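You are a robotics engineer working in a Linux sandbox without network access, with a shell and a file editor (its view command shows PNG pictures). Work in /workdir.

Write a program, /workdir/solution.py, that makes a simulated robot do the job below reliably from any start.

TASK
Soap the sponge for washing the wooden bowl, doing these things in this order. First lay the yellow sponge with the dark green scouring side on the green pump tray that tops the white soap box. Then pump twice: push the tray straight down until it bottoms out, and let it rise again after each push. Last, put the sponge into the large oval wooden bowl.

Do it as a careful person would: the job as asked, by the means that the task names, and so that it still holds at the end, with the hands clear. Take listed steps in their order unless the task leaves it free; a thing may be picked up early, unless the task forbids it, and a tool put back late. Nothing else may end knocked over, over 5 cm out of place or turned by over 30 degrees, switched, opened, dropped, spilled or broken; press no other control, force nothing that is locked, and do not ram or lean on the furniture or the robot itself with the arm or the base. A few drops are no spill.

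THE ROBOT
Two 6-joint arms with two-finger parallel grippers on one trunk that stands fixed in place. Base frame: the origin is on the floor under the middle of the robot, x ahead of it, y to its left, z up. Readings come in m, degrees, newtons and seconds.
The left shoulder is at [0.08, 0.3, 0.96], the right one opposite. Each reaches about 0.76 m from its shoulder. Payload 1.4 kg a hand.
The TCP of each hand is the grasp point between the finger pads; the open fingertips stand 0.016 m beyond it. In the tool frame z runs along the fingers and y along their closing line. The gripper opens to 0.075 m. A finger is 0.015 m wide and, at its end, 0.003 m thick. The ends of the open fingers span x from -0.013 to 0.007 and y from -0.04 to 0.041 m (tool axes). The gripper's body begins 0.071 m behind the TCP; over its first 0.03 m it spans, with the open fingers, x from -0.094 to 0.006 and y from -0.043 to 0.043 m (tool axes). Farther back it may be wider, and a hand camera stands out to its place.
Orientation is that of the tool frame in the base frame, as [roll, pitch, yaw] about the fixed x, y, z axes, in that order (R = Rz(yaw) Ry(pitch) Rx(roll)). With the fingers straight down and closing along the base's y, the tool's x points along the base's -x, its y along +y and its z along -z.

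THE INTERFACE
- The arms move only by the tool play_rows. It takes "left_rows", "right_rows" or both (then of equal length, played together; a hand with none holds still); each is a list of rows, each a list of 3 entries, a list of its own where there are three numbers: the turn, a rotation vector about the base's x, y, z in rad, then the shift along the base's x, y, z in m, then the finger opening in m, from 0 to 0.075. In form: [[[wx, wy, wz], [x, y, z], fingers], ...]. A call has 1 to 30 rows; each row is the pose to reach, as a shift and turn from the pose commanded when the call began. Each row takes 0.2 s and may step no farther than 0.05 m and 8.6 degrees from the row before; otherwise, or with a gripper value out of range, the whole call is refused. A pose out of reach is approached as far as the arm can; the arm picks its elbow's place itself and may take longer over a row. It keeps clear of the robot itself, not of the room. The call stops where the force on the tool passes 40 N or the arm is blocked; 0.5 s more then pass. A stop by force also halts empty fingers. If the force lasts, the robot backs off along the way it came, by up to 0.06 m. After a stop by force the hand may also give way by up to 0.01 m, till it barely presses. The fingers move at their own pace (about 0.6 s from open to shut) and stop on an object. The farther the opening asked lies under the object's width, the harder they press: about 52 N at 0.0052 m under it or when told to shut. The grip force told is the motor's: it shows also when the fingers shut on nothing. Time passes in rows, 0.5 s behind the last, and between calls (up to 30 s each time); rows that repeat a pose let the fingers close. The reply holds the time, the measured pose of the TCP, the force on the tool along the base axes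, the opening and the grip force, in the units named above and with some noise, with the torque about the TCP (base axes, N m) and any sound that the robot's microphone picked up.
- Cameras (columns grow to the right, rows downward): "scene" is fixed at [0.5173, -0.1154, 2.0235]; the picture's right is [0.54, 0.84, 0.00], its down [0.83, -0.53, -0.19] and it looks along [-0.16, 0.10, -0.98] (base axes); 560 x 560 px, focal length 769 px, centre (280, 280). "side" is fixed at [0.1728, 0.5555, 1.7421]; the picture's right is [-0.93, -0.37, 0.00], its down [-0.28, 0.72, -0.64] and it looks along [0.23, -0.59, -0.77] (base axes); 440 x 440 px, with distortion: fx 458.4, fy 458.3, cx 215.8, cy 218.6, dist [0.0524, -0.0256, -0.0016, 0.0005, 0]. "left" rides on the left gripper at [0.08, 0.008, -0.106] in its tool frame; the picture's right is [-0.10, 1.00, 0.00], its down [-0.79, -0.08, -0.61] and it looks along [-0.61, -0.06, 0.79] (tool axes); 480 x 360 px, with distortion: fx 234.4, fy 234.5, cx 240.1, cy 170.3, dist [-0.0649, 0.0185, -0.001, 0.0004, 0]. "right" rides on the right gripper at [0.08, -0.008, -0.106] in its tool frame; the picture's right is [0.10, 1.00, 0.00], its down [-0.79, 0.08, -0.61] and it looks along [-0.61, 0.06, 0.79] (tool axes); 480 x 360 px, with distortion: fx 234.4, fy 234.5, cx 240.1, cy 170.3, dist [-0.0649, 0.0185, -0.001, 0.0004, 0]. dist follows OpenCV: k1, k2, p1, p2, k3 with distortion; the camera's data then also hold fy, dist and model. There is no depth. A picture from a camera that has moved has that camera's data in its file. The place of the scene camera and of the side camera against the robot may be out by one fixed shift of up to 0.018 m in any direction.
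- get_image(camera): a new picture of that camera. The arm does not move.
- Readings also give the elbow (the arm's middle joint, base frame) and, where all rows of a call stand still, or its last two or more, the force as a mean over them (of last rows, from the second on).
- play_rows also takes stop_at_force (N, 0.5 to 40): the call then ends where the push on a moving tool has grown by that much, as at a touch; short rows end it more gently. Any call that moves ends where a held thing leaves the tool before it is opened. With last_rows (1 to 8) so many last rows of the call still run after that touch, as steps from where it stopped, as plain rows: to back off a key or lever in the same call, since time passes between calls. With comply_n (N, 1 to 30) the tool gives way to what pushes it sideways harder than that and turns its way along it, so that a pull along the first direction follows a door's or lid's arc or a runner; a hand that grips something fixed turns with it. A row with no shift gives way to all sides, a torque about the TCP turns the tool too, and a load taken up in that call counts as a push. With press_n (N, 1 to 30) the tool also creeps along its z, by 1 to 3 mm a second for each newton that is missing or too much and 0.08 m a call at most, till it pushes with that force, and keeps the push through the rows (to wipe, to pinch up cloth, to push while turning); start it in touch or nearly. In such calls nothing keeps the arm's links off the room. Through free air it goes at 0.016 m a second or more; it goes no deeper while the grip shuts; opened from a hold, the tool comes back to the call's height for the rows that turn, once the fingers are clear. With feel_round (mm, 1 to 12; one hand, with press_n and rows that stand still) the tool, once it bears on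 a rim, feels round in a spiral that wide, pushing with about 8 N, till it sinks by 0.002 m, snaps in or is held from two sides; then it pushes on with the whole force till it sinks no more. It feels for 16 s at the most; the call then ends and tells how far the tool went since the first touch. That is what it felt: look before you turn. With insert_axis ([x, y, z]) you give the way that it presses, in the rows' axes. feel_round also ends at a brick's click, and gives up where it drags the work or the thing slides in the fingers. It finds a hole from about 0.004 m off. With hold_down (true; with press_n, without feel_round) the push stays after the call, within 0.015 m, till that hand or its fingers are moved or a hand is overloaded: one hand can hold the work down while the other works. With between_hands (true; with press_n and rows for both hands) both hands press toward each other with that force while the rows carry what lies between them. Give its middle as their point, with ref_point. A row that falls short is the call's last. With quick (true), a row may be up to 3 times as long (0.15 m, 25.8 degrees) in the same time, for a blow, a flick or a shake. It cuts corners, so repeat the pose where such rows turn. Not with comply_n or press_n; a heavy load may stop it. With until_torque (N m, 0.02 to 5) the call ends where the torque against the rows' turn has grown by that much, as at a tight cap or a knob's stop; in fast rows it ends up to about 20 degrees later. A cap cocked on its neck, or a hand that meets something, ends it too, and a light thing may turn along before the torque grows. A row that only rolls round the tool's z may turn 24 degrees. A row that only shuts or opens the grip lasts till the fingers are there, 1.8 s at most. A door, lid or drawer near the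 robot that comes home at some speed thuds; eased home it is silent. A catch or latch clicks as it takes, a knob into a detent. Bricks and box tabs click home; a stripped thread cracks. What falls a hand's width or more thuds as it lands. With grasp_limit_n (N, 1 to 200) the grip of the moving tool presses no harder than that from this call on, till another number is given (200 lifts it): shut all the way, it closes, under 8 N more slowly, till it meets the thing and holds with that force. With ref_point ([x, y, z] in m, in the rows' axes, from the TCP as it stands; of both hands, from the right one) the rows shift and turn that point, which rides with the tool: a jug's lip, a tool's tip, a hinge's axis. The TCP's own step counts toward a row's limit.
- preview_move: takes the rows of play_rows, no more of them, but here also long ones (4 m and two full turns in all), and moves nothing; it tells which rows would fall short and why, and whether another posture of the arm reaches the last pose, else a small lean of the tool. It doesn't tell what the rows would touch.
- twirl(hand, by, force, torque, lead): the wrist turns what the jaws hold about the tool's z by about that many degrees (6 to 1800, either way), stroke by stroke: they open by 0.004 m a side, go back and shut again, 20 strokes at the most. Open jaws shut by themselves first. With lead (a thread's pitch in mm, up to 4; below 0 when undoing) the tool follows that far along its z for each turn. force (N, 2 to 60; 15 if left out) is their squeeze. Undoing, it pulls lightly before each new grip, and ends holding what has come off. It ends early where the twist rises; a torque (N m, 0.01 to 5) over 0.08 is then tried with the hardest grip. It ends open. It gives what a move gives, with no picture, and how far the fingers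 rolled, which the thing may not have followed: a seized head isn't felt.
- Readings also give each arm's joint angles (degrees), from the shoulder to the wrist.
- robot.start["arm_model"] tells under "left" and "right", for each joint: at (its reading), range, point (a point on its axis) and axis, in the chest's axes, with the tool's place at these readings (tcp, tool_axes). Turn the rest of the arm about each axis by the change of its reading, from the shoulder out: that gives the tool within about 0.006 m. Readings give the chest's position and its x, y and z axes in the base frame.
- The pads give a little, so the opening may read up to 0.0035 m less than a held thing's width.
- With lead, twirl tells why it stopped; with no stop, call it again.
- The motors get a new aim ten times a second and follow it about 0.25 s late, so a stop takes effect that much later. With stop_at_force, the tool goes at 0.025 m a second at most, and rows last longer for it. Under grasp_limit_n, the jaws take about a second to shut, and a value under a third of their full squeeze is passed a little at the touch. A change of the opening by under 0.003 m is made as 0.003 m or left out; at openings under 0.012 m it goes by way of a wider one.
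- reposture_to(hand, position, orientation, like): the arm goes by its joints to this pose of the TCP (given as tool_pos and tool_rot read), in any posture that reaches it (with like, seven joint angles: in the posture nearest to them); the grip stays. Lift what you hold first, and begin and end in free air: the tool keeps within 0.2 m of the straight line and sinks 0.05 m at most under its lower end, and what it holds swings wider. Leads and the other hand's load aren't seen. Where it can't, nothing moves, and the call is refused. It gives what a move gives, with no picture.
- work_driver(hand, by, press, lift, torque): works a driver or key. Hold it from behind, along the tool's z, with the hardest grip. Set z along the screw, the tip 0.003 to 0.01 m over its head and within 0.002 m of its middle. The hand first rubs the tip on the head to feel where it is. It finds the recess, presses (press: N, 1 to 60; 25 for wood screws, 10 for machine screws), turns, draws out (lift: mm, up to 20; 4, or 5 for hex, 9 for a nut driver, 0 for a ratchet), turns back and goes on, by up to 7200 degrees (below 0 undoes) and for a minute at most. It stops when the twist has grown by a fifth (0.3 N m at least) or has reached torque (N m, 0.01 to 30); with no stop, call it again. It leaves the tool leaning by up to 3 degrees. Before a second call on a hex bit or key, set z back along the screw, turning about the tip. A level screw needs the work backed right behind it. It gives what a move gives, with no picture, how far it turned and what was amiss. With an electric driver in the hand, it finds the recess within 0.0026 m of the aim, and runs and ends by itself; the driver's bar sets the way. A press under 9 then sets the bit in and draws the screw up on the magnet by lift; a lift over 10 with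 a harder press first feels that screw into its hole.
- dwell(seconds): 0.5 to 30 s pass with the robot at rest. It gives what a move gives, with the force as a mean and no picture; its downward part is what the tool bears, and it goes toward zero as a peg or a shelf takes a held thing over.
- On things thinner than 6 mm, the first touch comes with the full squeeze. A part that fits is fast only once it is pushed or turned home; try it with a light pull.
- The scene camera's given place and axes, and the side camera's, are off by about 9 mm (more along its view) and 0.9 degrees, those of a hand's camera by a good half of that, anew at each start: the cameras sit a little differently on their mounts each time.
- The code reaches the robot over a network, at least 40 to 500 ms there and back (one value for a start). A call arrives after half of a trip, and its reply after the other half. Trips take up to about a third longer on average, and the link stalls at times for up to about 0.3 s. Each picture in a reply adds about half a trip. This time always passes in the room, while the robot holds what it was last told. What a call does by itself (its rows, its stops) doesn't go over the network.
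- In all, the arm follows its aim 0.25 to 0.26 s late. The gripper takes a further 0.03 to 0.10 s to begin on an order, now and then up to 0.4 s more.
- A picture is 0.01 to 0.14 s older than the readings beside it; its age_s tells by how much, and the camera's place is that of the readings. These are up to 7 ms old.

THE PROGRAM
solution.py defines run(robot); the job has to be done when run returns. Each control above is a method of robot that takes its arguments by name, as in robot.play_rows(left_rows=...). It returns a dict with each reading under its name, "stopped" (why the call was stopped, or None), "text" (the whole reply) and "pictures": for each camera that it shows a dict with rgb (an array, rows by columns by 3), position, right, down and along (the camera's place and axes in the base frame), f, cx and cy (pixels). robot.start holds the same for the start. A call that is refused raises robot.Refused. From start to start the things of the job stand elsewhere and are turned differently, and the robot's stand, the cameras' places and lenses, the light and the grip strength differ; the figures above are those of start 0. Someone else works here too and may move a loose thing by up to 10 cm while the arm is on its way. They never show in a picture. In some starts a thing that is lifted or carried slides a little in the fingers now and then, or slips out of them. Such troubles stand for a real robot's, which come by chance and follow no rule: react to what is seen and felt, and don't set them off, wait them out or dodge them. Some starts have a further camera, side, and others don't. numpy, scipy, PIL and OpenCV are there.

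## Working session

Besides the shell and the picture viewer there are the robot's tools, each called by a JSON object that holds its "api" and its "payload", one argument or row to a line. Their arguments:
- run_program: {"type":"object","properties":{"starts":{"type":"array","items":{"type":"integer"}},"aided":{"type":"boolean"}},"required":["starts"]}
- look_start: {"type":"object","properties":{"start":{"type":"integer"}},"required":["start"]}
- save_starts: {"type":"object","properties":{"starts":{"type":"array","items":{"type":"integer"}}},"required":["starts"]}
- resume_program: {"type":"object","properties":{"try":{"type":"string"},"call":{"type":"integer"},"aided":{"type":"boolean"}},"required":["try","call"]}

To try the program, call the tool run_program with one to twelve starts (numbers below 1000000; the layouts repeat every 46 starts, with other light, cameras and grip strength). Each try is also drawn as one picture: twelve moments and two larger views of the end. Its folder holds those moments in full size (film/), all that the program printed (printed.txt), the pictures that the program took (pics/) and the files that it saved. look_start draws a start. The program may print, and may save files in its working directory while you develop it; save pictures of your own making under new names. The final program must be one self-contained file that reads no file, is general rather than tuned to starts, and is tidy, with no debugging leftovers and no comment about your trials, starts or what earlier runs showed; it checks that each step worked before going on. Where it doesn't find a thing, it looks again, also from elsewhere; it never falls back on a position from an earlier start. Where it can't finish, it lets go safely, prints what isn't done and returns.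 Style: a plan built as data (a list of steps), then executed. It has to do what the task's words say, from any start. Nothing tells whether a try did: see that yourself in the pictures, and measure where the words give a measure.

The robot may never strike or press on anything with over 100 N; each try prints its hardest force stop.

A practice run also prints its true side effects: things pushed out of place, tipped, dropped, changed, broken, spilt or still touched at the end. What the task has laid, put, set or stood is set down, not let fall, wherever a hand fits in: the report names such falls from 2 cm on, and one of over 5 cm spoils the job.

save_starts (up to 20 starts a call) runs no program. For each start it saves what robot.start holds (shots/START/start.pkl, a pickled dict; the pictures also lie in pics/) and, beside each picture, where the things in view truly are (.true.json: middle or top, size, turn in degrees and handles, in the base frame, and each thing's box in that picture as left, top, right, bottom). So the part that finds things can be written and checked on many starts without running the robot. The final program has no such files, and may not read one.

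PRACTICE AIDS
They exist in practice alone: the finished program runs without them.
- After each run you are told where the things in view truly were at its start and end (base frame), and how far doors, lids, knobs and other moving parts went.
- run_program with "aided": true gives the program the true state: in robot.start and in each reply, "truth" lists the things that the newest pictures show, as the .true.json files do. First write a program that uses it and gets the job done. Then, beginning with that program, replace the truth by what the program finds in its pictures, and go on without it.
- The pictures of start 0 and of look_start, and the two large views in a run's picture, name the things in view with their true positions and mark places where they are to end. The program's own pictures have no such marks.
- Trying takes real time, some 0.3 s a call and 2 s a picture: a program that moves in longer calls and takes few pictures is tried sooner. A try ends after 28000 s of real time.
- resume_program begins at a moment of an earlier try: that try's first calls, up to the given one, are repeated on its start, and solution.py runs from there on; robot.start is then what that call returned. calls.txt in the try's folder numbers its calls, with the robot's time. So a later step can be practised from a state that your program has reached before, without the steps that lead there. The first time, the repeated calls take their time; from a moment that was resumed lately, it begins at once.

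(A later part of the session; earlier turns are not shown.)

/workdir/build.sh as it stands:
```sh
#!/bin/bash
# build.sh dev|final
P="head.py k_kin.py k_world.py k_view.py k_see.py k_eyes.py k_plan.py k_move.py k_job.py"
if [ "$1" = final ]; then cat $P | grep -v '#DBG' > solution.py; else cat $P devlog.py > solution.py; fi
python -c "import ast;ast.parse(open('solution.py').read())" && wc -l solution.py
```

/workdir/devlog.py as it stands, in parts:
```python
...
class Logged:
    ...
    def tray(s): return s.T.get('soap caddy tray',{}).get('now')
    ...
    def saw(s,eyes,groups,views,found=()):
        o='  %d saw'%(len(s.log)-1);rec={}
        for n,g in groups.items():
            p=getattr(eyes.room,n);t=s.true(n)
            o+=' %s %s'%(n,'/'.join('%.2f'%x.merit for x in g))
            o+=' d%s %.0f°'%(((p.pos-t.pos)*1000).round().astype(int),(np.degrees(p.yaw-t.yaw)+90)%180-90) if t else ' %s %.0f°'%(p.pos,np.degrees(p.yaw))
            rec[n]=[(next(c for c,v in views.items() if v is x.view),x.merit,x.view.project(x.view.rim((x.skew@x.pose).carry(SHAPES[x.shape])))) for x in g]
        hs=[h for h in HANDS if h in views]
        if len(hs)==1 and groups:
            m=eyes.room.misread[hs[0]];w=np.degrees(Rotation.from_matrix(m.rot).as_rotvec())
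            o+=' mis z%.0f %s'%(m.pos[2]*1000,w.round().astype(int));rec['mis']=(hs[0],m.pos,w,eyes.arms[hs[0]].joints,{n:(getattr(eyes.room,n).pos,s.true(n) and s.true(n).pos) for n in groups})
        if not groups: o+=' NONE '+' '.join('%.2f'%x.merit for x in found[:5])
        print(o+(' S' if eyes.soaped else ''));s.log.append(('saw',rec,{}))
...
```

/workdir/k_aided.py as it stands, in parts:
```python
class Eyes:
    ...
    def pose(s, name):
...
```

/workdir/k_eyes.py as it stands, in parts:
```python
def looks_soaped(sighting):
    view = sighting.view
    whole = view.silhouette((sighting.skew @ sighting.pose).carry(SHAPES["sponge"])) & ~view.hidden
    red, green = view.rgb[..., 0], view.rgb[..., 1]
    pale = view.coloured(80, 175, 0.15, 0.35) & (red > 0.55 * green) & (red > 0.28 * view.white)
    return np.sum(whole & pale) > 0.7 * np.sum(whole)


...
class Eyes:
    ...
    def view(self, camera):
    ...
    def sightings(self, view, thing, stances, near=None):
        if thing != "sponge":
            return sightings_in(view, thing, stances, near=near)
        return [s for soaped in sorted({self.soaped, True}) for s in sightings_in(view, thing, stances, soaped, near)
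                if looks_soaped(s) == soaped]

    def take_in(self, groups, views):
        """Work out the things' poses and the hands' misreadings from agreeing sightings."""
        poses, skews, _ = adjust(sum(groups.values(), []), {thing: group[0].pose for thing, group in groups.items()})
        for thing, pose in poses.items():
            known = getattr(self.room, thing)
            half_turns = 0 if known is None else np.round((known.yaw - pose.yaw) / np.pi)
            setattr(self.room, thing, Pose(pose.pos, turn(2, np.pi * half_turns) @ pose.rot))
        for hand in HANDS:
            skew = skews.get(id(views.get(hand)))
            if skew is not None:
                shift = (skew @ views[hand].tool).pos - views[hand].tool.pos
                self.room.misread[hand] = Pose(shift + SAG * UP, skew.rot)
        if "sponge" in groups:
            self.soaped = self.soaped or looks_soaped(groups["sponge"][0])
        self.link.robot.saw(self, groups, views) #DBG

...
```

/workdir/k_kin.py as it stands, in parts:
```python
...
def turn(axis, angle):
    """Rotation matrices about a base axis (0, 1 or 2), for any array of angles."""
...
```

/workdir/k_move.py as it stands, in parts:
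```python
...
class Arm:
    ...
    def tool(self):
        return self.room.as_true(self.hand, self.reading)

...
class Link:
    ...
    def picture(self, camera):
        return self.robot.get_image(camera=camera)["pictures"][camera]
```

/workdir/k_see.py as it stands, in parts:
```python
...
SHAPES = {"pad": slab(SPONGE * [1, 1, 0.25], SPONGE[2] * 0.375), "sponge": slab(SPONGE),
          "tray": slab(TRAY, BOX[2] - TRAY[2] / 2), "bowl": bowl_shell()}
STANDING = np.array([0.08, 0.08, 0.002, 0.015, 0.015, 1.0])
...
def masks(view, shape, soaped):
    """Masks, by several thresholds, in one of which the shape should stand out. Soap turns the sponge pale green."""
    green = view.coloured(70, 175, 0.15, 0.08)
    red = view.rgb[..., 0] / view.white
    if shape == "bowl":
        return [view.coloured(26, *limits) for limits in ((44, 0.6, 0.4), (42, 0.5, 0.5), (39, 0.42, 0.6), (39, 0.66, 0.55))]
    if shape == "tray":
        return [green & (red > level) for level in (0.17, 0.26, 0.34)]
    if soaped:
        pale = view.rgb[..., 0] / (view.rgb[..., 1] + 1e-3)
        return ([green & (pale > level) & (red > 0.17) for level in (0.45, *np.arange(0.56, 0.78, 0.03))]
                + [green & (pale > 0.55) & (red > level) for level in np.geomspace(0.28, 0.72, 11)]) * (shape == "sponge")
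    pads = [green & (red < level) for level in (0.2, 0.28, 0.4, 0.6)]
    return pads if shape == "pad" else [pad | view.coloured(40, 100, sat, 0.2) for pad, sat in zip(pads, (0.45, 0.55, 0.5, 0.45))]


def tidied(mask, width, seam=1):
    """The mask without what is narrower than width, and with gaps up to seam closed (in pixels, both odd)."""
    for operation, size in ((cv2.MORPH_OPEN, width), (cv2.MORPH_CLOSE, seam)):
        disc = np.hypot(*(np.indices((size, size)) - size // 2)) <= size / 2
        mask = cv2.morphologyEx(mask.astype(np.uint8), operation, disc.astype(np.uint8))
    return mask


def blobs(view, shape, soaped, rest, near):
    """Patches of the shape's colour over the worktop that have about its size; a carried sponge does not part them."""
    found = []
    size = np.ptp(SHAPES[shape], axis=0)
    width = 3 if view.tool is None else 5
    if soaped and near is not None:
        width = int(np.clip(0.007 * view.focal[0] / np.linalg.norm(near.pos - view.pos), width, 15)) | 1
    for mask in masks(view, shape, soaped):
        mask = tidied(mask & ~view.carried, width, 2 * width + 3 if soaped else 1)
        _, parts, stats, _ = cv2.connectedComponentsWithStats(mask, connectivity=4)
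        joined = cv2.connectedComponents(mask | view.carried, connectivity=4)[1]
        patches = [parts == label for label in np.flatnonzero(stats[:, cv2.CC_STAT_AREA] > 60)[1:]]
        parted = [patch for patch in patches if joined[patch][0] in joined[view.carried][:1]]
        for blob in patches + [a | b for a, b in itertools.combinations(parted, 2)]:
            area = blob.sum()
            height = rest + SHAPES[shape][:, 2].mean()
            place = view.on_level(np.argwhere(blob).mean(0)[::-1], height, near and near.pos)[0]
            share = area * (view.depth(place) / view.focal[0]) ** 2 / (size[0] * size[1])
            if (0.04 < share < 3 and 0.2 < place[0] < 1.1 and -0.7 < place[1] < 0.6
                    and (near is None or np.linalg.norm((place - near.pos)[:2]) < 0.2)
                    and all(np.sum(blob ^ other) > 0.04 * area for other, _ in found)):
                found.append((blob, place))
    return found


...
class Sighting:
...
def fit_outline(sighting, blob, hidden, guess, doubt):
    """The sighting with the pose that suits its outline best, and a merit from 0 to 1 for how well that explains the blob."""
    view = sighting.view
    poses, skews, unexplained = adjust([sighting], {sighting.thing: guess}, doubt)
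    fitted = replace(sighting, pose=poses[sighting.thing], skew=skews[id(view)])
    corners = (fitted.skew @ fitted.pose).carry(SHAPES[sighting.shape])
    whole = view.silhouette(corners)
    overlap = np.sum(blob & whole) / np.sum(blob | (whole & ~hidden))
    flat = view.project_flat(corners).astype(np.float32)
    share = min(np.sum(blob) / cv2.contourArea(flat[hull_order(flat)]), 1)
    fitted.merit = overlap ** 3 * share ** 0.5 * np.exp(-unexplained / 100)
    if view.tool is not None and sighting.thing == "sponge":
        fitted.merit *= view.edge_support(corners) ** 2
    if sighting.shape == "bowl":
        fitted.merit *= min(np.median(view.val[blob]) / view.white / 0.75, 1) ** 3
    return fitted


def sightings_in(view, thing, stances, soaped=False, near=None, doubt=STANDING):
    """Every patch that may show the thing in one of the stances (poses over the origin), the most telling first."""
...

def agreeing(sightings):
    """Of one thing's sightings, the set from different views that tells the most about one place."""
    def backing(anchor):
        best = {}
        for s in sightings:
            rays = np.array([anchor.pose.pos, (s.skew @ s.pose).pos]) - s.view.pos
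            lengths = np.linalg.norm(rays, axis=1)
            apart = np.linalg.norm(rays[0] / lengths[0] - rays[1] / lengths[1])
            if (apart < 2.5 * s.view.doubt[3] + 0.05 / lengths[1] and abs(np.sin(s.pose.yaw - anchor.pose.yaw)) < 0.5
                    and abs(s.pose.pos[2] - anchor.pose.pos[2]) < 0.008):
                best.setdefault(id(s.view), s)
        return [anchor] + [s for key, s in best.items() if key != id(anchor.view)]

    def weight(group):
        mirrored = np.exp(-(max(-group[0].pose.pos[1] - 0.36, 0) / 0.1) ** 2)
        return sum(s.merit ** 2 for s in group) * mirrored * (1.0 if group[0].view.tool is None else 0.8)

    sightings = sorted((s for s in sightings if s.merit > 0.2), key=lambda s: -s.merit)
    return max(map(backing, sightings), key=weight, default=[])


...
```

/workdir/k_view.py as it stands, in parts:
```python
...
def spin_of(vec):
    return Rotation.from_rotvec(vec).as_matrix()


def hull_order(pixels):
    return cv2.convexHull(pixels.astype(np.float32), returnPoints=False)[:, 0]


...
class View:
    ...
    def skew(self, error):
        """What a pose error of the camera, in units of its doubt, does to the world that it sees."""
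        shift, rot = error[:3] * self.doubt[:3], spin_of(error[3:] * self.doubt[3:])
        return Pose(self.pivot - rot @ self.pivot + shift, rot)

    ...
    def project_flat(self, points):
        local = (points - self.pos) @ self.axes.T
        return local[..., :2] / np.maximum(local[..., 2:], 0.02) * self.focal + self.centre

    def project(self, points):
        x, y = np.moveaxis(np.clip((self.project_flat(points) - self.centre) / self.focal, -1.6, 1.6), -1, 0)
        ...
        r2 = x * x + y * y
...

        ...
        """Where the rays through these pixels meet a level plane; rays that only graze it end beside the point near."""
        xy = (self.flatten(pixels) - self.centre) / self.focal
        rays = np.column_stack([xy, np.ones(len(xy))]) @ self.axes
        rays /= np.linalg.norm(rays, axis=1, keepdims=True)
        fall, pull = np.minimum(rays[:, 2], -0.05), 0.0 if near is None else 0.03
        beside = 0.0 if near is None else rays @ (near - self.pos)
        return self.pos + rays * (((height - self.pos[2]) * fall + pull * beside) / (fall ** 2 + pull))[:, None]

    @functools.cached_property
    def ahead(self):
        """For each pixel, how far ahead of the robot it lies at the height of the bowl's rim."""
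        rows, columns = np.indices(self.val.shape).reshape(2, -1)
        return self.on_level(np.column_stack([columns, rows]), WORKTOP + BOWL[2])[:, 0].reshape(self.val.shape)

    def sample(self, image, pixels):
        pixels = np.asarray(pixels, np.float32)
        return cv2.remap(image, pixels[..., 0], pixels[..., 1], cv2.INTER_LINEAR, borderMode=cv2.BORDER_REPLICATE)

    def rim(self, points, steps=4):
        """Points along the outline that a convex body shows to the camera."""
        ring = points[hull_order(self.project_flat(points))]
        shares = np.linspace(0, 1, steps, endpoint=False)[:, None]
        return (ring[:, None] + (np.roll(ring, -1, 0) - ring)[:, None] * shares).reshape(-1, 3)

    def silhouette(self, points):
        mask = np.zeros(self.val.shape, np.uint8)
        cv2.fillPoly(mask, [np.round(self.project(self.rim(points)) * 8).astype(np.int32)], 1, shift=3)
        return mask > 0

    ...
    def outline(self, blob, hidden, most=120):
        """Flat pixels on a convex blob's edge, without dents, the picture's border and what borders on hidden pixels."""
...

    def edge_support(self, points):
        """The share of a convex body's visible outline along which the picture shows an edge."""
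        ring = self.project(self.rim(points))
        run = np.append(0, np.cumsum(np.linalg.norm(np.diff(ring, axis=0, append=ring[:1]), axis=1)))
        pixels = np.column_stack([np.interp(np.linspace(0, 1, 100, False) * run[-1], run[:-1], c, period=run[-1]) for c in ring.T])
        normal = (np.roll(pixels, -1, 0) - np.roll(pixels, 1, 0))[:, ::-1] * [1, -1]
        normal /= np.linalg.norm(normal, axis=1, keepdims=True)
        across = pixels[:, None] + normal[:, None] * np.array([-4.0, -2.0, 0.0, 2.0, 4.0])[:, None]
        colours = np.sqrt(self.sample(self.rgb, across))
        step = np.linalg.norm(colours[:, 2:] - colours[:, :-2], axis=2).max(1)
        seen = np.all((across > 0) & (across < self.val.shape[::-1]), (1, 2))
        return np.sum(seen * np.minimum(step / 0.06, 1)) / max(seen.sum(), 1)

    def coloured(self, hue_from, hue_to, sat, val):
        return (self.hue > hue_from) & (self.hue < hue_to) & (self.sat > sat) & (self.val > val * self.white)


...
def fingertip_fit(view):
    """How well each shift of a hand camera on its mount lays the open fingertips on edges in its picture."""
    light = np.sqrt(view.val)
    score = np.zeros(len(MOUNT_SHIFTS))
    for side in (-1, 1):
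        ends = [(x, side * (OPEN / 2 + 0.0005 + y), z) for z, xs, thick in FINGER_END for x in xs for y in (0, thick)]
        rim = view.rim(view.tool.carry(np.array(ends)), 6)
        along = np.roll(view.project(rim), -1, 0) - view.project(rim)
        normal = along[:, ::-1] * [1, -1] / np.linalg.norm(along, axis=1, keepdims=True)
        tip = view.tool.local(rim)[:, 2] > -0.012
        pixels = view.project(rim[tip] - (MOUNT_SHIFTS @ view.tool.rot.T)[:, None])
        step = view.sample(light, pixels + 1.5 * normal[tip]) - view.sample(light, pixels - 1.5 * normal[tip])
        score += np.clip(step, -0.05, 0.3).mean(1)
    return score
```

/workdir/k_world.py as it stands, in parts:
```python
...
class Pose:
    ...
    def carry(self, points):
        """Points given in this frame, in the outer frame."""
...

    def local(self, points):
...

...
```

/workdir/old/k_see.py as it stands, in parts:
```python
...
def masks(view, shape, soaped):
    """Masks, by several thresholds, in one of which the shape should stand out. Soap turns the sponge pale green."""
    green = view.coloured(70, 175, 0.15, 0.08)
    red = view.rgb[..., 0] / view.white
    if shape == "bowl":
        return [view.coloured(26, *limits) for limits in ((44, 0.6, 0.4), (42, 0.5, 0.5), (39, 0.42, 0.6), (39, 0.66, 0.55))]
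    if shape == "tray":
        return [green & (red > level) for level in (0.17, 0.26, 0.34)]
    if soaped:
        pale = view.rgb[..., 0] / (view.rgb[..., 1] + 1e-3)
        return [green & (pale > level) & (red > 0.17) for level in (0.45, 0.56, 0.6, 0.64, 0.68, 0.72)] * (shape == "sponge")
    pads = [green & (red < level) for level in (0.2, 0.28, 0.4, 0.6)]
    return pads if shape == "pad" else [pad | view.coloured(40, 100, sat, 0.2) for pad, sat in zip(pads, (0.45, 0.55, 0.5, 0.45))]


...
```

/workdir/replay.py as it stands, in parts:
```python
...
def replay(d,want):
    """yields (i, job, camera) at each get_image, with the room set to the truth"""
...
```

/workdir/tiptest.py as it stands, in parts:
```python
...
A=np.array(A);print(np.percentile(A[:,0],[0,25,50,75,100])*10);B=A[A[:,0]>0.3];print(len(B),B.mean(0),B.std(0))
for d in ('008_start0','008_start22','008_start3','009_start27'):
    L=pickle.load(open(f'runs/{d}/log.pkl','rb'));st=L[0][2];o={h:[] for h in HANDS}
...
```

View /workdir/view/a.png

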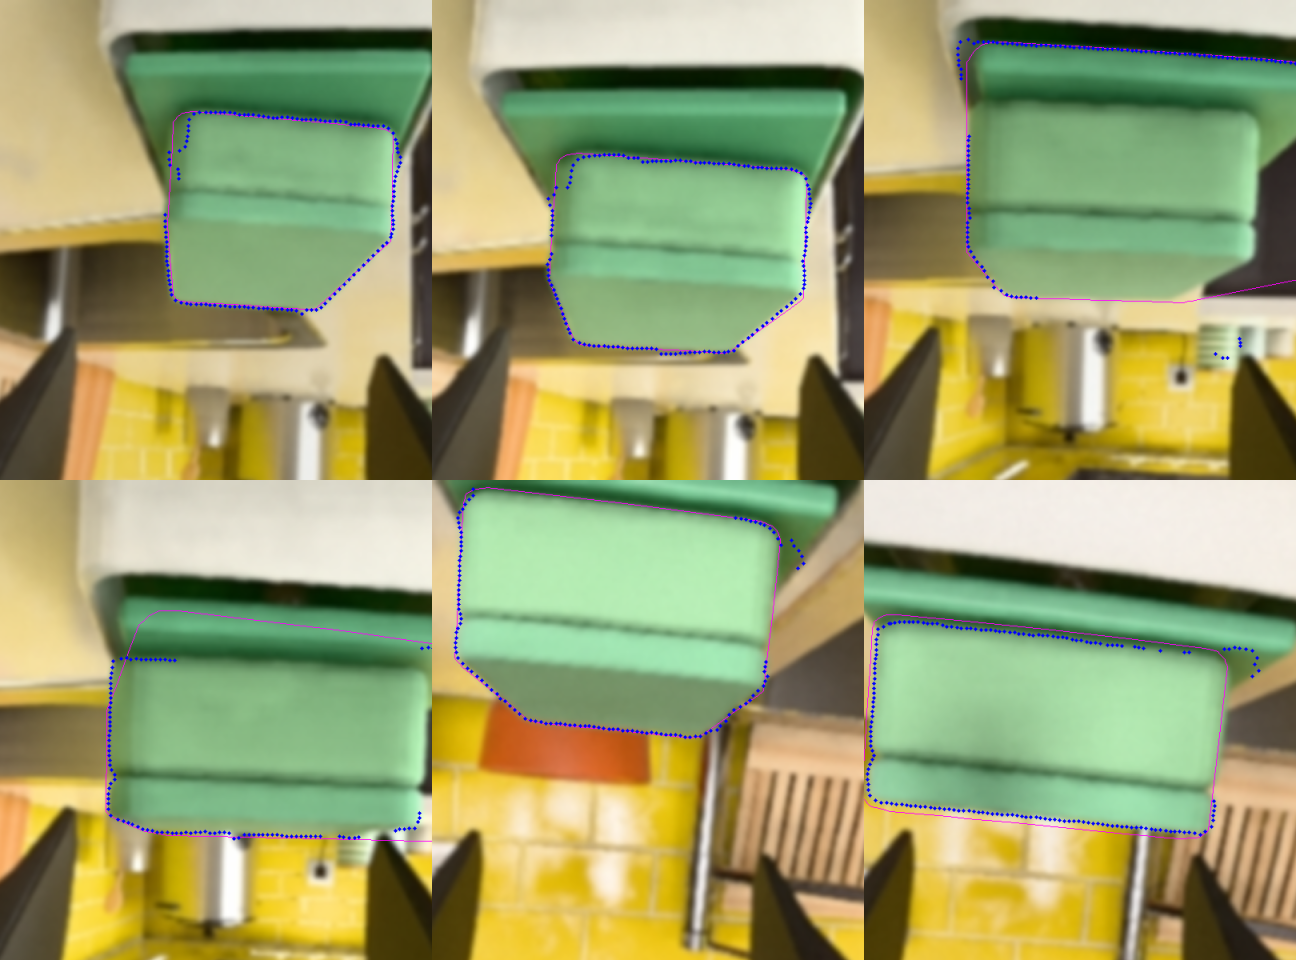

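```bash
cd /workdir && export OMP_NUM_THREADS=1; python - <<'E'
s=open('k_view.py').read()
a=s.index('    def edge_support');b=s.index('    def coloured')
s=s[:a]+s[b:]
a=s.index('    def rim(');b=s.index('    def silhouette')
s=s[:a]+'''    def rim(self, points, count=100):
        """Points spread evenly along the outline that a convex body shows, and their outward normals in the picture."""
        ring = points[hull_order(self.project_flat(points))]
        ring = np.vstack([ring, ring[:1]])
        run = np.append(0, np.cumsum(np.linalg.norm(np.diff(self.project_flat(ring), axis=0), axis=1)))
        rim = np.column_stack([np.interp(np.arange(count) * run[-1] / count, run, axis) for axis in ring.T])
        along = np.roll(self.project(rim), -1, 0) - np.roll(self.project(rim), 1, 0)
        return rim, along[:, ::-1] * [1, -1] / np.maximum(np.linalg.norm(along, axis=1, keepdims=True), 1e-9)

'''+s[b:]
s=s.replace("self.project(self.rim(points)) * 8","self.project(self.rim(points)[0]) * 8")
s=s.replace('''        rim = view.rim(view.tool.carry(np.array(ends)), 6)
        along = np.roll(view.project(rim), -1, 0) - view.project(rim)
        normal = along[:, ::-1] * [1, -1] / np.linalg.norm(along, axis=1, keepdims=True)
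''','''        rim, normal = view.rim(view.tool.carry(np.array(ends)), 60)
''')
s=s.replace('''    def sample(self''','''    @functools.cached_property
    def mint(self):
        """How much each pixel looks like the soaped sponge, which is a paler and lighter green than the tray."""
        red, green = self.rgb[..., 0], self.rgb[..., 1]
        greenness = np.interp(self.hue, [65, 90, 155, 180], [0, 1, 1, 0]) * np.interp(self.sat, [0.08, 0.18], [0, 1])
        return (greenness * np.interp(red / (green + 1e-3), [0.35, 0.75], [0, 1]) * np.sqrt(red / self.white)).astype(np.float32)

    def sample(self''')
open('k_view.py','w').write(s)
s=open('k_see.py').read()
a=s.index('        return ([green & (pale > level)');b=s.index('    pads = ')
s=s[:a]+'''        return [green & (pale > level) & (red > 0.17) for level in (0.45, 0.56, 0.6, 0.64, 0.68, 0.72)] * (shape == "sponge")
'''+s[b:]
s=s.replace('''    if view.tool is not None and sighting.thing == "sponge":
        fitted.merit *= view.edge_support(corners) ** 2
''','')
a=s.index('def tidied');b=s.index('def blobs')
s=s[:a]+'''def opened(mask, width):
    return cv2.morphologyEx(mask.astype(np.uint8), cv2.MORPH_OPEN, np.ones((width, width), np.uint8))


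'''+s[b:]
s=s.replace('''    width = 3 if view.tool is None else 5
    if soaped and near is not None:
        width = int(np.clip(0.007 * view.focal[0] / np.linalg.norm(near.pos - view.pos), width, 15)) | 1
    for mask in masks(view, shape, soaped):
        mask = tidied(mask & ~view.carried, width, 2 * width + 3 if soaped else 1)
''','''    for mask in masks(view, shape, soaped):
        mask = opened(mask & ~view.carried, 3 if view.tool is None else 5)
''')
s=s.replace('''def agreeing(''','''def mint_contrast(view, pose, trials, reach):
    """For trial poses near this one, the share of the sponge's outline that parts pale green from what is less so."""
    rim, normal = view.rim(pose.carry(SHAPES["sponge"]), 60)
    pixels = view.project(trials.carry(pose.local(rim)))
    inside, outside = (view.sample(view.mint, pixels + side * reach * normal) for side in (-1, 1))
    seen = np.all((pixels > 0) & (pixels < view.val.shape[::-1]), -1)
    seen &= (view.sample(view.hidden.astype(np.float32), pixels + reach * normal) == 0) | (inside > 0.3)
    return np.where(seen, np.clip((inside - outside) / 0.15, -1, 1) * np.minimum(inside / 0.45, 1), 0.5).mean(-1)


def soaped_sponge_near(view, guess, seen_as):
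    """The soaped sponge hardly parts from the tray by thresholds: its outline is tried out round the pose seen_as."""
    rng = np.random.default_rng(0)
    best = seen_as[None]
    for scale, reach, count in ((1.0, 4.5, 30000), (0.4, 3.5, 6000), (0.2, 2.5, 4000), (0.1, 2.0, 3000)):
        steps = rng.normal(0, scale, (count, 6)) * [0.012, 0.012, 0.01, 0.04, 0.04, 0.09]
        parents = best[np.arange(count) % len(best.pos)]
        trials = Pose(parents.pos + steps[:, :3], spin_of(steps[:, 3:]) @ parents.rot)
        best = trials[np.argsort(-mint_contrast(view, best[0], trials, reach))[:30]]
    blob = view.silhouette(best[0].carry(SHAPES["sponge"]))
    hidden = view.hidden & (view.mint < 0.3)
    sighting = Sighting(view, "sponge", "sponge", view.outline(blob, hidden))
    if len(sighting.edge) < 25:
        return []
    fitted = fit_outline(sighting, blob, hidden, Pose(best.pos[0], turn(2, best[0].yaw - guess.yaw) @ guess.rot), guess)
    found = fitted.skew @ fitted.pose
    return [replace(fitted, merit=max(mint_contrast(view, found, found[None], 2.5)[0], 0) ** 4)]


def agreeing(''')
s=s.replace('''    fitted = fit_outline(sighting, blob, hidden, Pose(best.pos[0], turn(2, best[0].yaw - guess.yaw) @ guess.rot), guess)
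''','''    start = Pose(np.append(best.pos[0, :2], guess.pos[2]), turn(2, best[0].yaw - guess.yaw) @ guess.rot)
    fitted = fit_outline(sighting, blob, hidden, start, STANDING)
''')
open('k_see.py','w').write(s)
s=open('k_eyes.py').read().replace('tidied(','opened(')
open('k_eyes.py','w').write(s)
s=open('devlog.py').read().replace("x.view.rim((x.skew@x.pose).carry(SHAPES[x.shape])))","x.view.rim((x.skew@x.pose).carry(SHAPES[x.shape]))[0])")
open('devlog.py','w').write(s)
E
./build.sh dev; cat > t.py <<'E'
from replay import *
def draw(v,found,col=(255,0,255),z=1):
    im=(v.rgb[...,::-1]*255).astype(np.uint8).copy()
    for f in found:
        p=v.project(v.rim((f.skew@f.pose).carry(SHAPES[f.shape]))[0]);cv2.polylines(im,[p.round().astype(np.int32)],True,col,1)
    return im[:220,110:370]
ims=[]
for d,ix in (('010_start0',(59,80,86)),('010_start3',(77,80,89)),('008_start0',(57,68,73,75)),('009_start22',(46,59,63,67,70)),('009_start27',(53,72,77))):
  for i,job,c,L in replay(d,lambda i,L:i in ix):
    v=job.eyes.view(c);k=job.room.sponge;job.eyes.soaped=True;t=time.time()
    f=soaped_sponge_near(v,k,k)
    for s in f[:3]: print(d,i,'%.2f'%s.merit,(((s.skew@s.pose).pos-k.pos)*1000).round(),'%.0f'%((np.degrees(s.pose.yaw-k.yaw)+90)%180-90),np.degrees(Rotation.from_matrix(s.skew.rot).as_rotvec()).round(),'%.1fs'%(time.time()-t))
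    ims.append(draw(v,f[:1]))
cv2.imwrite('view/a.png',np.vstack([np.hstack(ims[k:k+6]) for k in (0,6,12)]))
E
python t.py
```

```text
1346 solution.py
010_start0 59 1.00 [ 6. -2. -2.] 1 [ 1. -2.  0.] 0.5s
010_start0 80 0.86 [-2.  7. 12.] 1 [ 1. -3. -0.] 0.4s
010_start0 86 0.86 [-4.  7. 12.] 1 [ 1. -3.  0.] 0.4s
010_start3 77 0.97 [ 2. -4.  5.] -3 [-2. -1.  0.] 0.5s
010_start3 80 0.75 [ 3. -4.  6.] -3 [-2. -1. -0.] 0.4s
010_start3 89 0.92 [ 3. -5.  6.] -3 [-2. -2. -0.] 0.4s
008_start0 57 1.00 [ 3. -3. -2.] -0 [ 1. -0.  0.] 0.5s
008_start0 68 1.00 [ 4. -2. -3.] -0 [ 1. -1. -0.] 0.4s
008_start0 73 0.95 [-2.  4. 10.] 1 [ 1. -3. -0.] 0.4s
008_start0 75 0.76 [-5.  7.  7.] 4 [-0. -2. -0.] 0.5s
009_start22 46 0.93 [ 1. -1. -0.] -3 [ 3.  2. -0.] 0.4s
009_start22 59 0.85 [3. 0. 0.] -2 [ 5.  1. -0.] 0.4s
009_start22 63 0.57 [-4.  8. 14.] 1 [ 4. -1.  0.] 0.5s
009_start22 67 0.59 [-5.  9. 13.] 1 [ 3. -1.  0.] 0.4s
009_start22 70 0.52 [-7.  9. 10.] 0 [ 2. -0. -0.] 0.4s
009_start27 53 0.93 [ 1. -3. -0.] -2 [-2. -0. -0.] 0.5s
009_start27 72 0.95 [-2. -3. -6.] 1 [ 0.  2. -0.] 0.4s
009_start27 77 0.16 [-2. -3. -7.] 1 [ 1. -1. -0.] 0.4s
```

View /workdir/view/a.png

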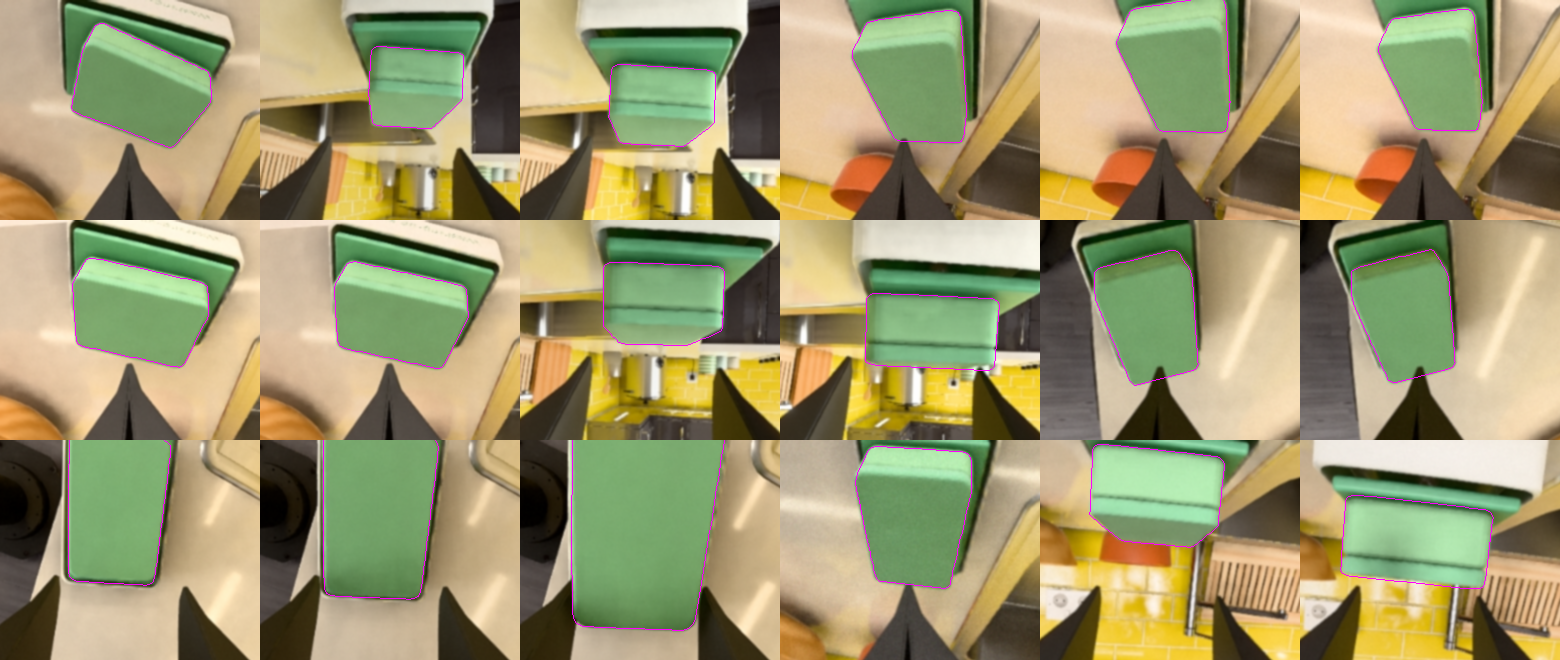

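```bash
cd /workdir && export OMP_NUM_THREADS=1; python - <<'E'
s=open('k_see.py').read()
a=s.index('def soaped_sponge_near');b=s.index('def agreeing')
s=s[:a]+'''def soaped_sponge_near(view, guess):
    """Thresholds hardly part the soaped sponge from the tray, so its outline is tried out round a guessed pose."""
    rng = np.random.default_rng(0)
    best = guess[None]
    for scale, reach, count in ((1.0, 4.5, 30000), (0.4, 3.5, 6000), (0.2, 2.5, 4000), (0.1, 2.5, 3000)):
        steps = rng.normal(0, scale, (count, 6)) * [0.012, 0.012, 0.01, 0.04, 0.04, 0.09]
        parents = best[np.arange(count) % len(best.pos)]
        trials = Pose(parents.pos + steps[:, :3], spin_of(steps[:, 3:]) @ parents.rot)
        contrast = mint_contrast(view, best[0], trials, reach)
        best = trials[np.argsort(-contrast)[:30]]
    blob = view.silhouette(best[0].carry(SHAPES["sponge"]))
    if contrast.max() < 0.72 or blob.sum() < 500:
        return []
    hidden = view.hidden & (view.mint < 0.3)
    sighting = Sighting(view, "sponge", "sponge", view.outline(blob, hidden))
    start = Pose(np.append(best.pos[0, :2], guess.pos[2]), turn(2, best[0].yaw - guess.yaw) @ guess.rot)
    return [replace(fit_outline(sighting, blob, hidden, start, STANDING), merit=contrast.max() ** 4)] if len(sighting.edge) > 25 else []


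'''+s[b:]
open('k_see.py','w').write(s)
s=open('k_eyes.py').read()
a=s.index('        return [s for soaped in');b=s.index('    def take_in')
s=s[:a]+'''        dry = [] if self.soaped else [s for s in sightings_in(view, thing, stances, False, near) if not looks_soaped(s)]
        soaped = [] if near is None else soaped_sponge_near(view, near)
        if not soaped and not (dry and dry[0].merit > 0.6):
            soaped = sightings_in(view, thing, stances, True, near)
            if soaped and near is not None:
                soaped = soaped_sponge_near(view, soaped[0].pose)
        return dry + [s for s in soaped if looks_soaped(s)]

'''+s[b:]
open('k_eyes.py','w').write(s)
E
./build.sh dev
```

```text
1350 solution.py
```

{"api": "run_program", "payload": {
  "starts": [12,2,18,36],
  "aided": true
}}

```text
start 12: the program ran to its end; ended at 219 s after 89 calls; force stops 0; side effects: soap caddy was pushed out of place; washing sponge was dropped, not set down; sponge was let fall 5 cm into its place; picture: runs/011_start12/film.png
truly, at the start (base frame, m): sponge middle [0.573, -0.012, 0.926]; washing-up soap caddy middle [0.552, 0.157, 0.932], turned -77.0 degrees; soap caddy tray middle [0.552, 0.156, 0.955], slid to -0.0 (shut 0.0, open 0.008); wooden dough bowl middle [0.811, -0.234, 0.962], turned -78.0 degrees; linen top drawer middle [0.603, -0.106, 0.755], slid to 0.0 (shut 0.0, open 0.43); sink cupboard right door middle [0.409, 0.351, 0.512], turned to 0.0 degrees (shut 0.0, open 105.0)
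truly, at the end (base frame, m): sponge middle [0.562, 0.149, 0.926]; washing-up soap caddy middle [0.489, 0.123, 0.93], turned -69.0 degrees; soap caddy tray middle [0.489, 0.123, 0.954], slid to -0.0 (shut 0.0, open 0.008); wooden dough bowl middle [0.811, -0.234, 0.962], turned -78.0 degrees
truly, parts that move: soap caddy tray slides from 0 (shut) to 8 (open) mm: -0 at the start, -0 to -0 on the way, -0 at the end; linen top drawer slides from 0 (shut) to 430 (open) mm: 0 at the start, 0 to 0 on the way, 0 at the end; sink cupboard right door turns from 0 (shut) to 105 (open) degrees: 0 at the start, 0 to 0 on the way, 0 at the end; splashback socket switch turns from -7 (shut) to 7 (open) degrees: -7 at the start, -7 to -7 on the way, -7 at the end; second splashback socket switch turns from -7 (shut) to 7 (open) degrees: 7 at the start, 7 to 7 on the way, 7 at the end; linen middle drawer slides from 0 (shut) to 430 (open) mm: 0 at the start, 0 to 0 on the way, 0 at the end
85/0.75/0.70 d[ 3  3 -1] 1° bowl 0.65/0.67/0.50/0.45 d[ 7 10  1] -0° sponge 0.94/0.89/0.78/0.61 d[ 7  4 -1] 1°
== 15 #12 lay the sponge on the tray
fetch left inf 61.0 0.026 relay left inf
sweep 0.6949693082382367 right [-0.116 -0.03  -0.   ] 40.00000000000002
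  18 saw sponge 0.78 d[-3  3 -1] 1° mis z8 [-1 -2  0]
  27 saw sponge 0.80 d[ 0  3 -1] 2° mis z8 [-1 -2  0]
fetch left 8.4 41.0 0.0 relay left 15.6
  31 saw sponge 0.88 d[-1 -2 -1] 1° mis z10 [-1  0  0]
  off [14.  5. 23.] 1.0
  37 saw sponge 0.92 d[-1 -3 -1] 1° mis z9 [-1  0  0]
  off [0. 1. 2.] 0.0
  42 gripped l g9.0 32mm true-believed [3 2 1] top 18
  44 lifted l g8.4 32mm true-believed [ 4  1 -2] top 20
seat 0 7.5
  47 vantage l g8.4 32mm true-believed [ 3 -2  1] top 22
  48 saw box 0.51 d[ 2 -2 -2] 1° mis z8 [1 0 0]
seat 0 7.6
  54 release l g7.9 32mm true-believed [ 2 -1  0] top 21
  57 saw sponge 0.59 d[-63  18  46] 1° mis z7 [-1  0  0]
fetch left 8.0 60.0 0.0 relay left 16.0
  60 saw sponge 0.44 d[-53 -46  44] 1° mis z-4 [8 4 0] S
fetch left 8.0 60.0 0.0 relay left 16.1
  63 saw sponge 0.28 d[-83   3  43] 1° mis z-5 [-1 -1  0] S
fetch left 8.0 60.0 0.0 relay left 15.8
  66 saw NONE  S
lay the sponge on the tray: the sponge is not to be seen where it was
  73 saw box 0.82/0.77/0.77/0.70 d[ 5  2 -1] 1° bowl 0.67/0.69/0.65/0.45 d[ 7 10  0] 0° sponge 0.33 d[293 -12   1] -42° S
fetch left inf 61.0 0.026 relay left inf
sweep inf left [-0.038  0.047 -0.   ] 10.000000000000123
lay the sponge on the tray: the sponge lies out of reach
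  84 saw box 0.83/0.75/0.74/0.71 d[ 5  3 -1] 1° bowl 0.67/0.71/0.69/0.45 d[ 7 10  0] 0° sponge 0.32 d[293 -11   1] -42° S
fetch left inf 61.0 0.026 relay left inf
sweep inf left [-0.038  0.047 -0.   ] 9.999999999999975
lay the sponge on the tray: the sponge lies out of reach
  93 saw box 0.83/0.76/0.75/0.73 d[ 4  2 -1] 1° bowl 0.67/0.69/0.65/0.44 d[ 6 10  0] -0° sponge 0.28 d[292 -11   1] -41° S
fetch left inf 61.0 0.026 relay left inf
sweep inf left [-0.039  0.046 -0.   ] 9.99999999999994
lay the sponge on the tray: the sponge lies out of reach
  102 saw box 0.83/0.76/0.74/0.65 d[ 5  2 -1] 1° bowl 0.67/0.68/0.67/0.45 d[ 7 10  0] -0° sponge 0.31 d[293 -12   1] -42° S
fetch left inf 61.0 0.026 relay left inf
sweep inf left [-0.038  0.047 -0.   ] 9.999999999999902
lay the sponge on the tray: the sponge lies out of reach
Not done: lay the sponge on the tray; pump the first time; pump the second time; put the sponge into the bowl; take the hands clear

start 2: the program ran to its end; ended at 195 s after 103 calls; force stops 0; side effects: none; picture: runs/011_start2/film.png
truly, at the start (base frame, m): sponge middle [0.618, 0.129, 0.926]; washing-up soap caddy middle [0.448, 0.197, 0.93], turned 37.0 degrees; soap caddy tray middle [0.448, 0.197, 0.954], slid to -0.0 (shut 0.0, open 0.008); wooden dough bowl middle [0.772, -0.201, 0.962], turned 173.0 degrees; sink cupboard right door middle [0.409, 0.401, 0.512], turned to 0.0 degrees (shut 0.0, open 105.0); linen top drawer middle [0.603, -0.056, 0.755], slid to 0.0 (shut 0.0, open 0.43)
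truly, at the end (base frame, m): sponge middle [0.732, -0.232, 0.953]; washing-up soap caddy middle [0.448, 0.197, 0.93], turned 37.0 degrees; soap caddy tray middle [0.448, 0.197, 0.954], slid to -0.0 (shut 0.0, open 0.008); wooden dough bowl middle [0.772, -0.201, 0.962], turned 173.0 degrees
truly, parts that move: soap caddy tray slides from 0 (shut) to 8 (open) mm: -0 at the start, -0 to 8 on the way, -0 at the end; sink cupboard right door turns from 0 (shut) to 105 (open) degrees: 0 at the start, 0 to 0 on the way, 0 at the end; linen top drawer slides from 0 (shut) to 430 (open) mm: 0 at the start, 0 to 0 on the way, 0 at the end; kitchen tap lever turns from 0 (shut) to 48 (open) degrees: -0 at the start, -0 to -0 on the way, -0 at the end; second splashback socket switch turns from -7 (shut) to 7 (open) degrees: 7 at the start, 7 to 7 on the way, 7 at the end; splashback socket switch turns from -7 (shut) to 7 (open) degrees: -7 at the start, -7 to -7 on the way, -7 at the end
== 1 #0 find the sponge, the soap box and the bowl
  13 saw box 0.85/0.79/0.75/0.75 d[ 2 -5  1] -0° bowl 0.38/0.78/0.76/0.74 d[ 5 -6  0] -0° sponge 0.93/0.91/0.83/0.75 d[ 2 -5  1] 0°
== 15 #12 lay the sponge on the tray
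fetch left inf 61.0 0.026 relay left inf
sweep 8.553345737316251 left [-0.015  0.058 -0.   ] 39.99999999999999
  18 saw sponge 0.69 d[-1  6  1] 1° mis z6 [-1  2  0]
  28 saw sponge 0.51 d[-2  4  1] 0° mis z7 [0 2 0]
fetch left 1.3 40.0 0.013 relay left 8.4
  31 saw sponge 0.89 d[-3  3  0] 0° mis z5 [0 1 0]
  off [ 9.  2. 30.] 1.0
  37 saw sponge 0.89 d[-2  1  0] 0° mis z5 [0 1 0]
  off [3. 0. 1.] 0.0
  42 gripped l g7.4 34mm true-believed [ 3 -2  0] top 18
  44 lifted l g7.5 31mm true-believed [ 4 -3 -3] top 20
seat 10 0.1
  46 vantage l g7.0 31mm true-believed [ 1  3 -4] top 26
  47 saw box 0.62 d[ 2 -1  0] 1° mis z6 [-1  0  0]
seat 10 0.1
  51 release l g7.3 31mm true-believed [2 2 0] top 20
  54 saw sponge 0.72 d[-3 -2  1] 1° mis z7 [-2  1  0]
== 56 #46 pump the first time
  58 saw sponge 0.82 d[0 3 1] 1° mis z5 [-2  0  0]
  push left tilt 20: 22.8 mm 7.9 N 0.008
  push left tilt 20: 27.1 mm 10.2 N 0.008
  68 saw sponge 0.93 d[2 1 1] 1° mis z4 [-1  1  0] S
== 70 #57 pump the second time
  73 saw sponge 0.96 d[3 1 1] 1° mis z4 [-1  2  0] S
  push left tilt 20: 22.3 mm 5.1 N 0.008
  push left tilt 20: 26.7 mm 4.6 N 0.008
  83 saw sponge 0.93 d[2 2 1] 1° mis z4 [-2  2  0] S
== 85 #69 put the sponge into the bowl
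fetch right 18.7 50.0 0.013 relay left 23.4
  90 saw sponge 0.90 d[-4  3  3] -0° mis z17 [3 2 0] S
  off [ 0.  0. 16.] 2.0
  96 saw sponge 1.00 d[-3  1  3] -1° mis z16 [4 3 0] S
  off [1. 0. 1.] 1.0
  101 gripped r g7.6 33mm true-believed [ 4  0 -2] top 20
  103 lifted r g7.3 33mm true-believed [ 4  0 -3] top 20
  105 vantage r g7.2 33mm true-believed [5 3 3] top 23
  108 saw bowl 0.71/0.41/0.28 d[ -2 -15   0] 1° mis z7 [ 3 -1  2] S
bowl [4.6] drop 8 [  7.  59.  30.  39.   3. -21.]
  114 release r g7.5 33mm true-believed [ 6  8 -3] top 27
  in bowl right 24.5
== 122 #102 take the hands clear
Done: the sponge is soaped and lies in the bowl.

start 18: the program ran to its end; ended at 226 s after 116 calls; force stops 0; side effects: none; picture: runs/011_start18/film.png
truly, at the start (base frame, m): sponge middle [0.467, 0.049, 0.926]; washing-up soap caddy middle [0.678, 0.175, 0.93], turned -166.0 degrees; soap caddy tray middle [0.678, 0.175, 0.954], slid to -0.0 (shut 0.0, open 0.008); wooden dough bowl middle [0.741, -0.126, 0.962], turned 0.0 degrees; linen top drawer middle [0.603, -0.006, 0.755], slid to 0.0 (shut 0.0, open 0.43); sink cupboard right door middle [0.409, 0.451, 0.512], turned to 0.0 degrees (shut 0.0, open 105.0)
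truly, at the end (base frame, m): sponge middle [0.728, -0.169, 0.954]; washing-up soap caddy middle [0.678, 0.175, 0.93], turned -166.0 degrees; soap caddy tray middle [0.678, 0.175, 0.954], slid to -0.0 (shut 0.0, open 0.008); wooden dough bowl middle [0.741, -0.126, 0.962], turned 0.0 degrees
truly, parts that move: soap caddy tray slides from 0 (shut) to 8 (open) mm: -0 at the start, -0 to 8 on the way, -0 at the end; linen top drawer slides from 0 (shut) to 430 (open) mm: 0 at the start, 0 to 0 on the way, 0 at the end; sink cupboard right door turns from 0 (shut) to 105 (open) degrees: 0 at the start, 0 to 0 on the way, 0 at the end; splashback socket switch turns from -7 (shut) to 7 (open) degrees: -7 at the start, -7 to -7 on the way, -7 at the end; kitchen tap lever turns from 0 (shut) to 48 (open) degrees: -0 at the start, -0 to -0 on the way, -0 at the end; second splashback socket switch turns from -7 (shut) to 7 (open) degrees: 7 at the start, 7 to 7 on the way, 7 at the end; linen middle drawer slides from 0 (shut) to 430 (open) mm: 0 at the start, 0 to 0 on the way, 0 at the end
== 1 #0 find the sponge, the soap box and the bowl
  12 saw box 0.80/0.77/0.43 d[ 8  7 -1] 0° bowl 0.82/0.65/0.52/0.51 d[9 5 0] 1° sponge 0.93/0.87/0.58/0.44 d[8 6 0] 0°
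== 14 #11 lay the sponge on the tray
fetch left 5.7 51.0 -0.026 relay right 13.2
  17 saw sponge 0.74 d[ 1 13 -2] -1° mis z-1 [3 4 0]
  off [13.  2. 21.] 2.0
  21 saw sponge 0.83 d[ 3 15 -2] -1° mis z-3 [3 4 0]
  off [1. 0. 2.] 0.0
  26 gripped l g3.9 32mm true-believed [ -1 -14   1] top 20
  28 lifted l g3.7 32mm true-believed [ -2 -16  -3] top 22
seat 0 0.2
  31 vantage l g4.2 32mm true-believed [  0 -10   4] top 24
  32 saw box 0.54 d[-2  9 -3] -1° mis z-4 [1 7 0]
seat 0 0.2
  36 release l g3.2 32mm true-believed [-4 -8  0] top 24
  39 saw sponge 0.66 d[ 2  2 -2] -1° mis z-6 [1 6 0]
== 41 #33 pump the first time
  44 saw sponge 0.66 d[ 3 -2 -3] -1° mis z-8 [0 6 0]
  push left tilt 50: 19.9 mm 3.9 N 0.0056
  push left tilt 50: 24.9 mm 5.3 N 0.008
  54 saw sponge 1.00 d[ 1 -3 -2] -1° mis z-7 [0 5 0] S
== 56 #45 pump the second time
  59 saw sponge 1.00 d[ 0 -3 -2] -1° mis z-7 [0 5 0] S
  push left tilt 50: 20.8 mm 1.3 N 0.005
  push left tilt 50: 25.4 mm 2.2 N 0.0079
  69 saw sponge 1.00 d[-3 -3 -3] -1° mis z-8 [1 4 0] S
== 71 #57 put the sponge into the bowl
fetch left 40.5 60.0 -0.0 relay left 20.5
  74 saw sponge 1.00 d[-2  3 -2] -1° mis z-6 [1 6 0] S
  off [10.  7. 24.] 3.0
  77 saw sponge 0.99 d[-1  6 -2] 0° mis z-6 [1 6 0] S
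  off [2. 3. 1.] 1.0
  82 gripped l g5.4 32mm true-believed [ 3 -4 -3] top 20
  84 lifted l g5.1 32mm true-believed [20 -8 36] top 20
  92 release l g5.3 32mm true-believed [  4 -11  -8] top 19
  95 saw sponge 1.00 d[-2 11 -2] -1° mis z-0 [3 4 0] S
fetch right 10.1 50.0 -0.026 relay right 17.6
  99 saw sponge 1.00 d[-6  3  0] -3° mis z11 [2 0 0] S
  off [ 7.  3. 18.] 2.0
  105 saw sponge 1.00 d[-4 -2  0] -5° mis z12 [3 1 0] S
  off [1. 4. 3.] 2.0
  109 saw sponge 1.00 d[-2  1  0] -4° mis z9 [3 0 0] S
  off [2. 2. 4.] 2.0
  114 gripped r g7.7 33mm true-believed [ 5 -1  1] top 19
  116 lifted r g7.0 33mm true-believed [ 6 -2 -1] top 20
  119 vantage r g7.2 33mm true-believed [ 4 -1  0] top 23
  122 saw bowl 0.80/0.54/0.43 d[ 5 -2  1] 0° mis z10 [ 0 -3 -1] S
bowl [2.2] drop 5 [ 16.  55.  41.  32.  12. -35.]
  128 release r g7.6 33mm true-believed [ 4 -2  0] top 28
  in bowl right 17.9
== 137 #115 take the hands clear
Done: the sponge is soaped and lies in the bowl.

start 36: the program ran to its end; ended at 257 s after 115 calls; force stops 0; side effects: none; picture: runs/011_start36/film.png
truly, at the start (base frame, m): sponge middle [0.536, 0.146, 0.926]; washing-up soap caddy middle [0.654, 0.199, 0.93], turned 94.0 degrees; soap caddy tray middle [0.654, 0.199, 0.954], slid to -0.0 (shut 0.0, open 0.008); wooden dough bowl middle [0.687, -0.08, 0.962], turned 163.0 degrees; sink cupboard right door middle [0.509, 0.451, 0.512], turned to 0.0 degrees (shut 0.0, open 105.0)
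truly, at the end (base frame, m): sponge middle [0.657, 0.229, 0.973]; washing-up soap caddy middle [0.654, 0.199, 0.93], turned 94.0 degrees; soap caddy tray middle [0.654, 0.199, 0.954], slid to -0.0 (shut 0.0, open 0.008); wooden dough bowl middle [0.687, -0.08, 0.962], turned 163.0 degrees
truly, parts that move: soap caddy tray slides from 0 (shut) to 8 (open) mm: -0 at the start, -0 to 8 on the way, -0 at the end; sink cupboard right door turns from 0 (shut) to 105 (open) degrees: 0 at the start, 0 to 0 on the way, 0 at the end; linen top drawer slides from 0 (shut) to 430 (open) mm: 0 at the start, 0 to 0 on the way, 0 at the end; kitchen tap lever turns from 0 (shut) to 48 (open) degrees: -0 at the start, -0 to -0 on the way, -0 at the end
] top 21
  41 saw sponge 0.32 d[7 0 0] 4° mis z2 [ 1 10  0]
== 43 #35 pump the first time
  46 saw sponge 0.76 d[ 1 -1  1] 1° mis z7 [1 2 0]
  push left tilt 55: 14.2 mm 1.8 N 0.0049
  push left tilt 55: 15.9 mm 0.8 N 0.0058
  push left tilt 55: 19.7 mm 1.9 N 0.0075
  push left tilt 55: 22.4 mm 4.4 N 0.008
  push left tilt 55: 24.6 mm 4.8 N 0.008
  59 saw sponge 1.00 d[-1 -3  0] -0° mis z6 [1 0 0] S
== 61 #50 pump the second time
  64 saw sponge 0.91 d[ 1 -3  1] -1° mis z9 [0 3 0] S
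  push left tilt 40: 22.4 mm 7.3 N 0.008
  push left tilt 40: 25.6 mm 7.6 N 0.008
  73 saw sponge 0.88 d[ 3 -2  1] -1° mis z11 [0 5 0] S
== 75 #61 put the sponge into the bowl
fetch left 25.8 60.0 -0.0 relay left 16.8
  77 saw sponge 0.92 d[-4 -2  1] -1° mis z7 [1 1 0] S
  off [ 5.  3. 26.] 3.0
  81 saw sponge 0.99 d[-5 -1  0] 0° mis z6 [1 1 0] S
  off [1. 1. 0.] 1.0
  87 gripped l g3.1 32mm true-believed [ 6  3 -7] top 20
put the sponge into the bowl: the sponge slipped out of the hand
  97 saw box 0.37/0.25 d[15  3 -9] -60° bowl 0.77/0.73/0.61/0.52 d[  3 -29  -7] -0° sponge 0.47/0.73/0.45/0.40 d[ 14 -25 -30] -1° S
fetch left inf 61.0 0.026 relay left inf
sweep inf left [-0.006  0.06  -0.   ] 9.99999999999994
put the sponge into the bowl: the sponge lies out of reach
  106 saw box 0.37/0.25 d[14  3 -9] -59° bowl 0.77/0.75/0.61/0.51 d[  3 -29  -7] -0° sponge 0.51/0.68/0.49/0.31 d[ 14 -26 -31] -1° S
fetch left inf 61.0 0.026 relay left inf
sweep inf left [-0.006  0.06  -0.   ] 10.000000000000085
put the sponge into the bowl: the sponge lies out of reach
  115 saw box 0.37/0.41 d[16  7 -8] -60° bowl 0.78/0.73/0.61/0.50 d[  3 -25  -8] -0° sponge 0.48/0.67/0.47/0.31 d[ 14 -22 -30] -1° S
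fetch left inf 61.0 0.026 relay left inf
sweep inf left [-0.006  0.06  -0.   ] 9.99999999999994
put the sponge into the bowl: the sponge lies out of reach
  124 saw box 0.37/0.24 d[20  3 -9] -59° bowl 0.78/0.70/0.61/0.53 d[  9 -28  -5] -1° sponge 0.49/0.71/0.48 d[ 19 -26 -31] -1° S
fetch left inf 61.0 0.026 relay left inf
sweep inf left [-0.006  0.06  -0.   ] 10.00000000000005
put the sponge into the bowl: the sponge lies out of reach
  133 saw box 0.37/0.25 d[14  3 -9] -59° bowl 0.77/0.74/0.61/0.52 d[  3 -29  -7] -0° sponge 0.48/0.66/0.47/0.27 d[ 14 -26 -31] -1° S
fetch left inf 61.0 0.026 relay left inf
sweep inf left [-0.006  0.06  -0.   ] 9.99999999999994
put the sponge into the bowl: the sponge lies out of reach
Not done: put the sponge into the bowl; take the hands clear
```

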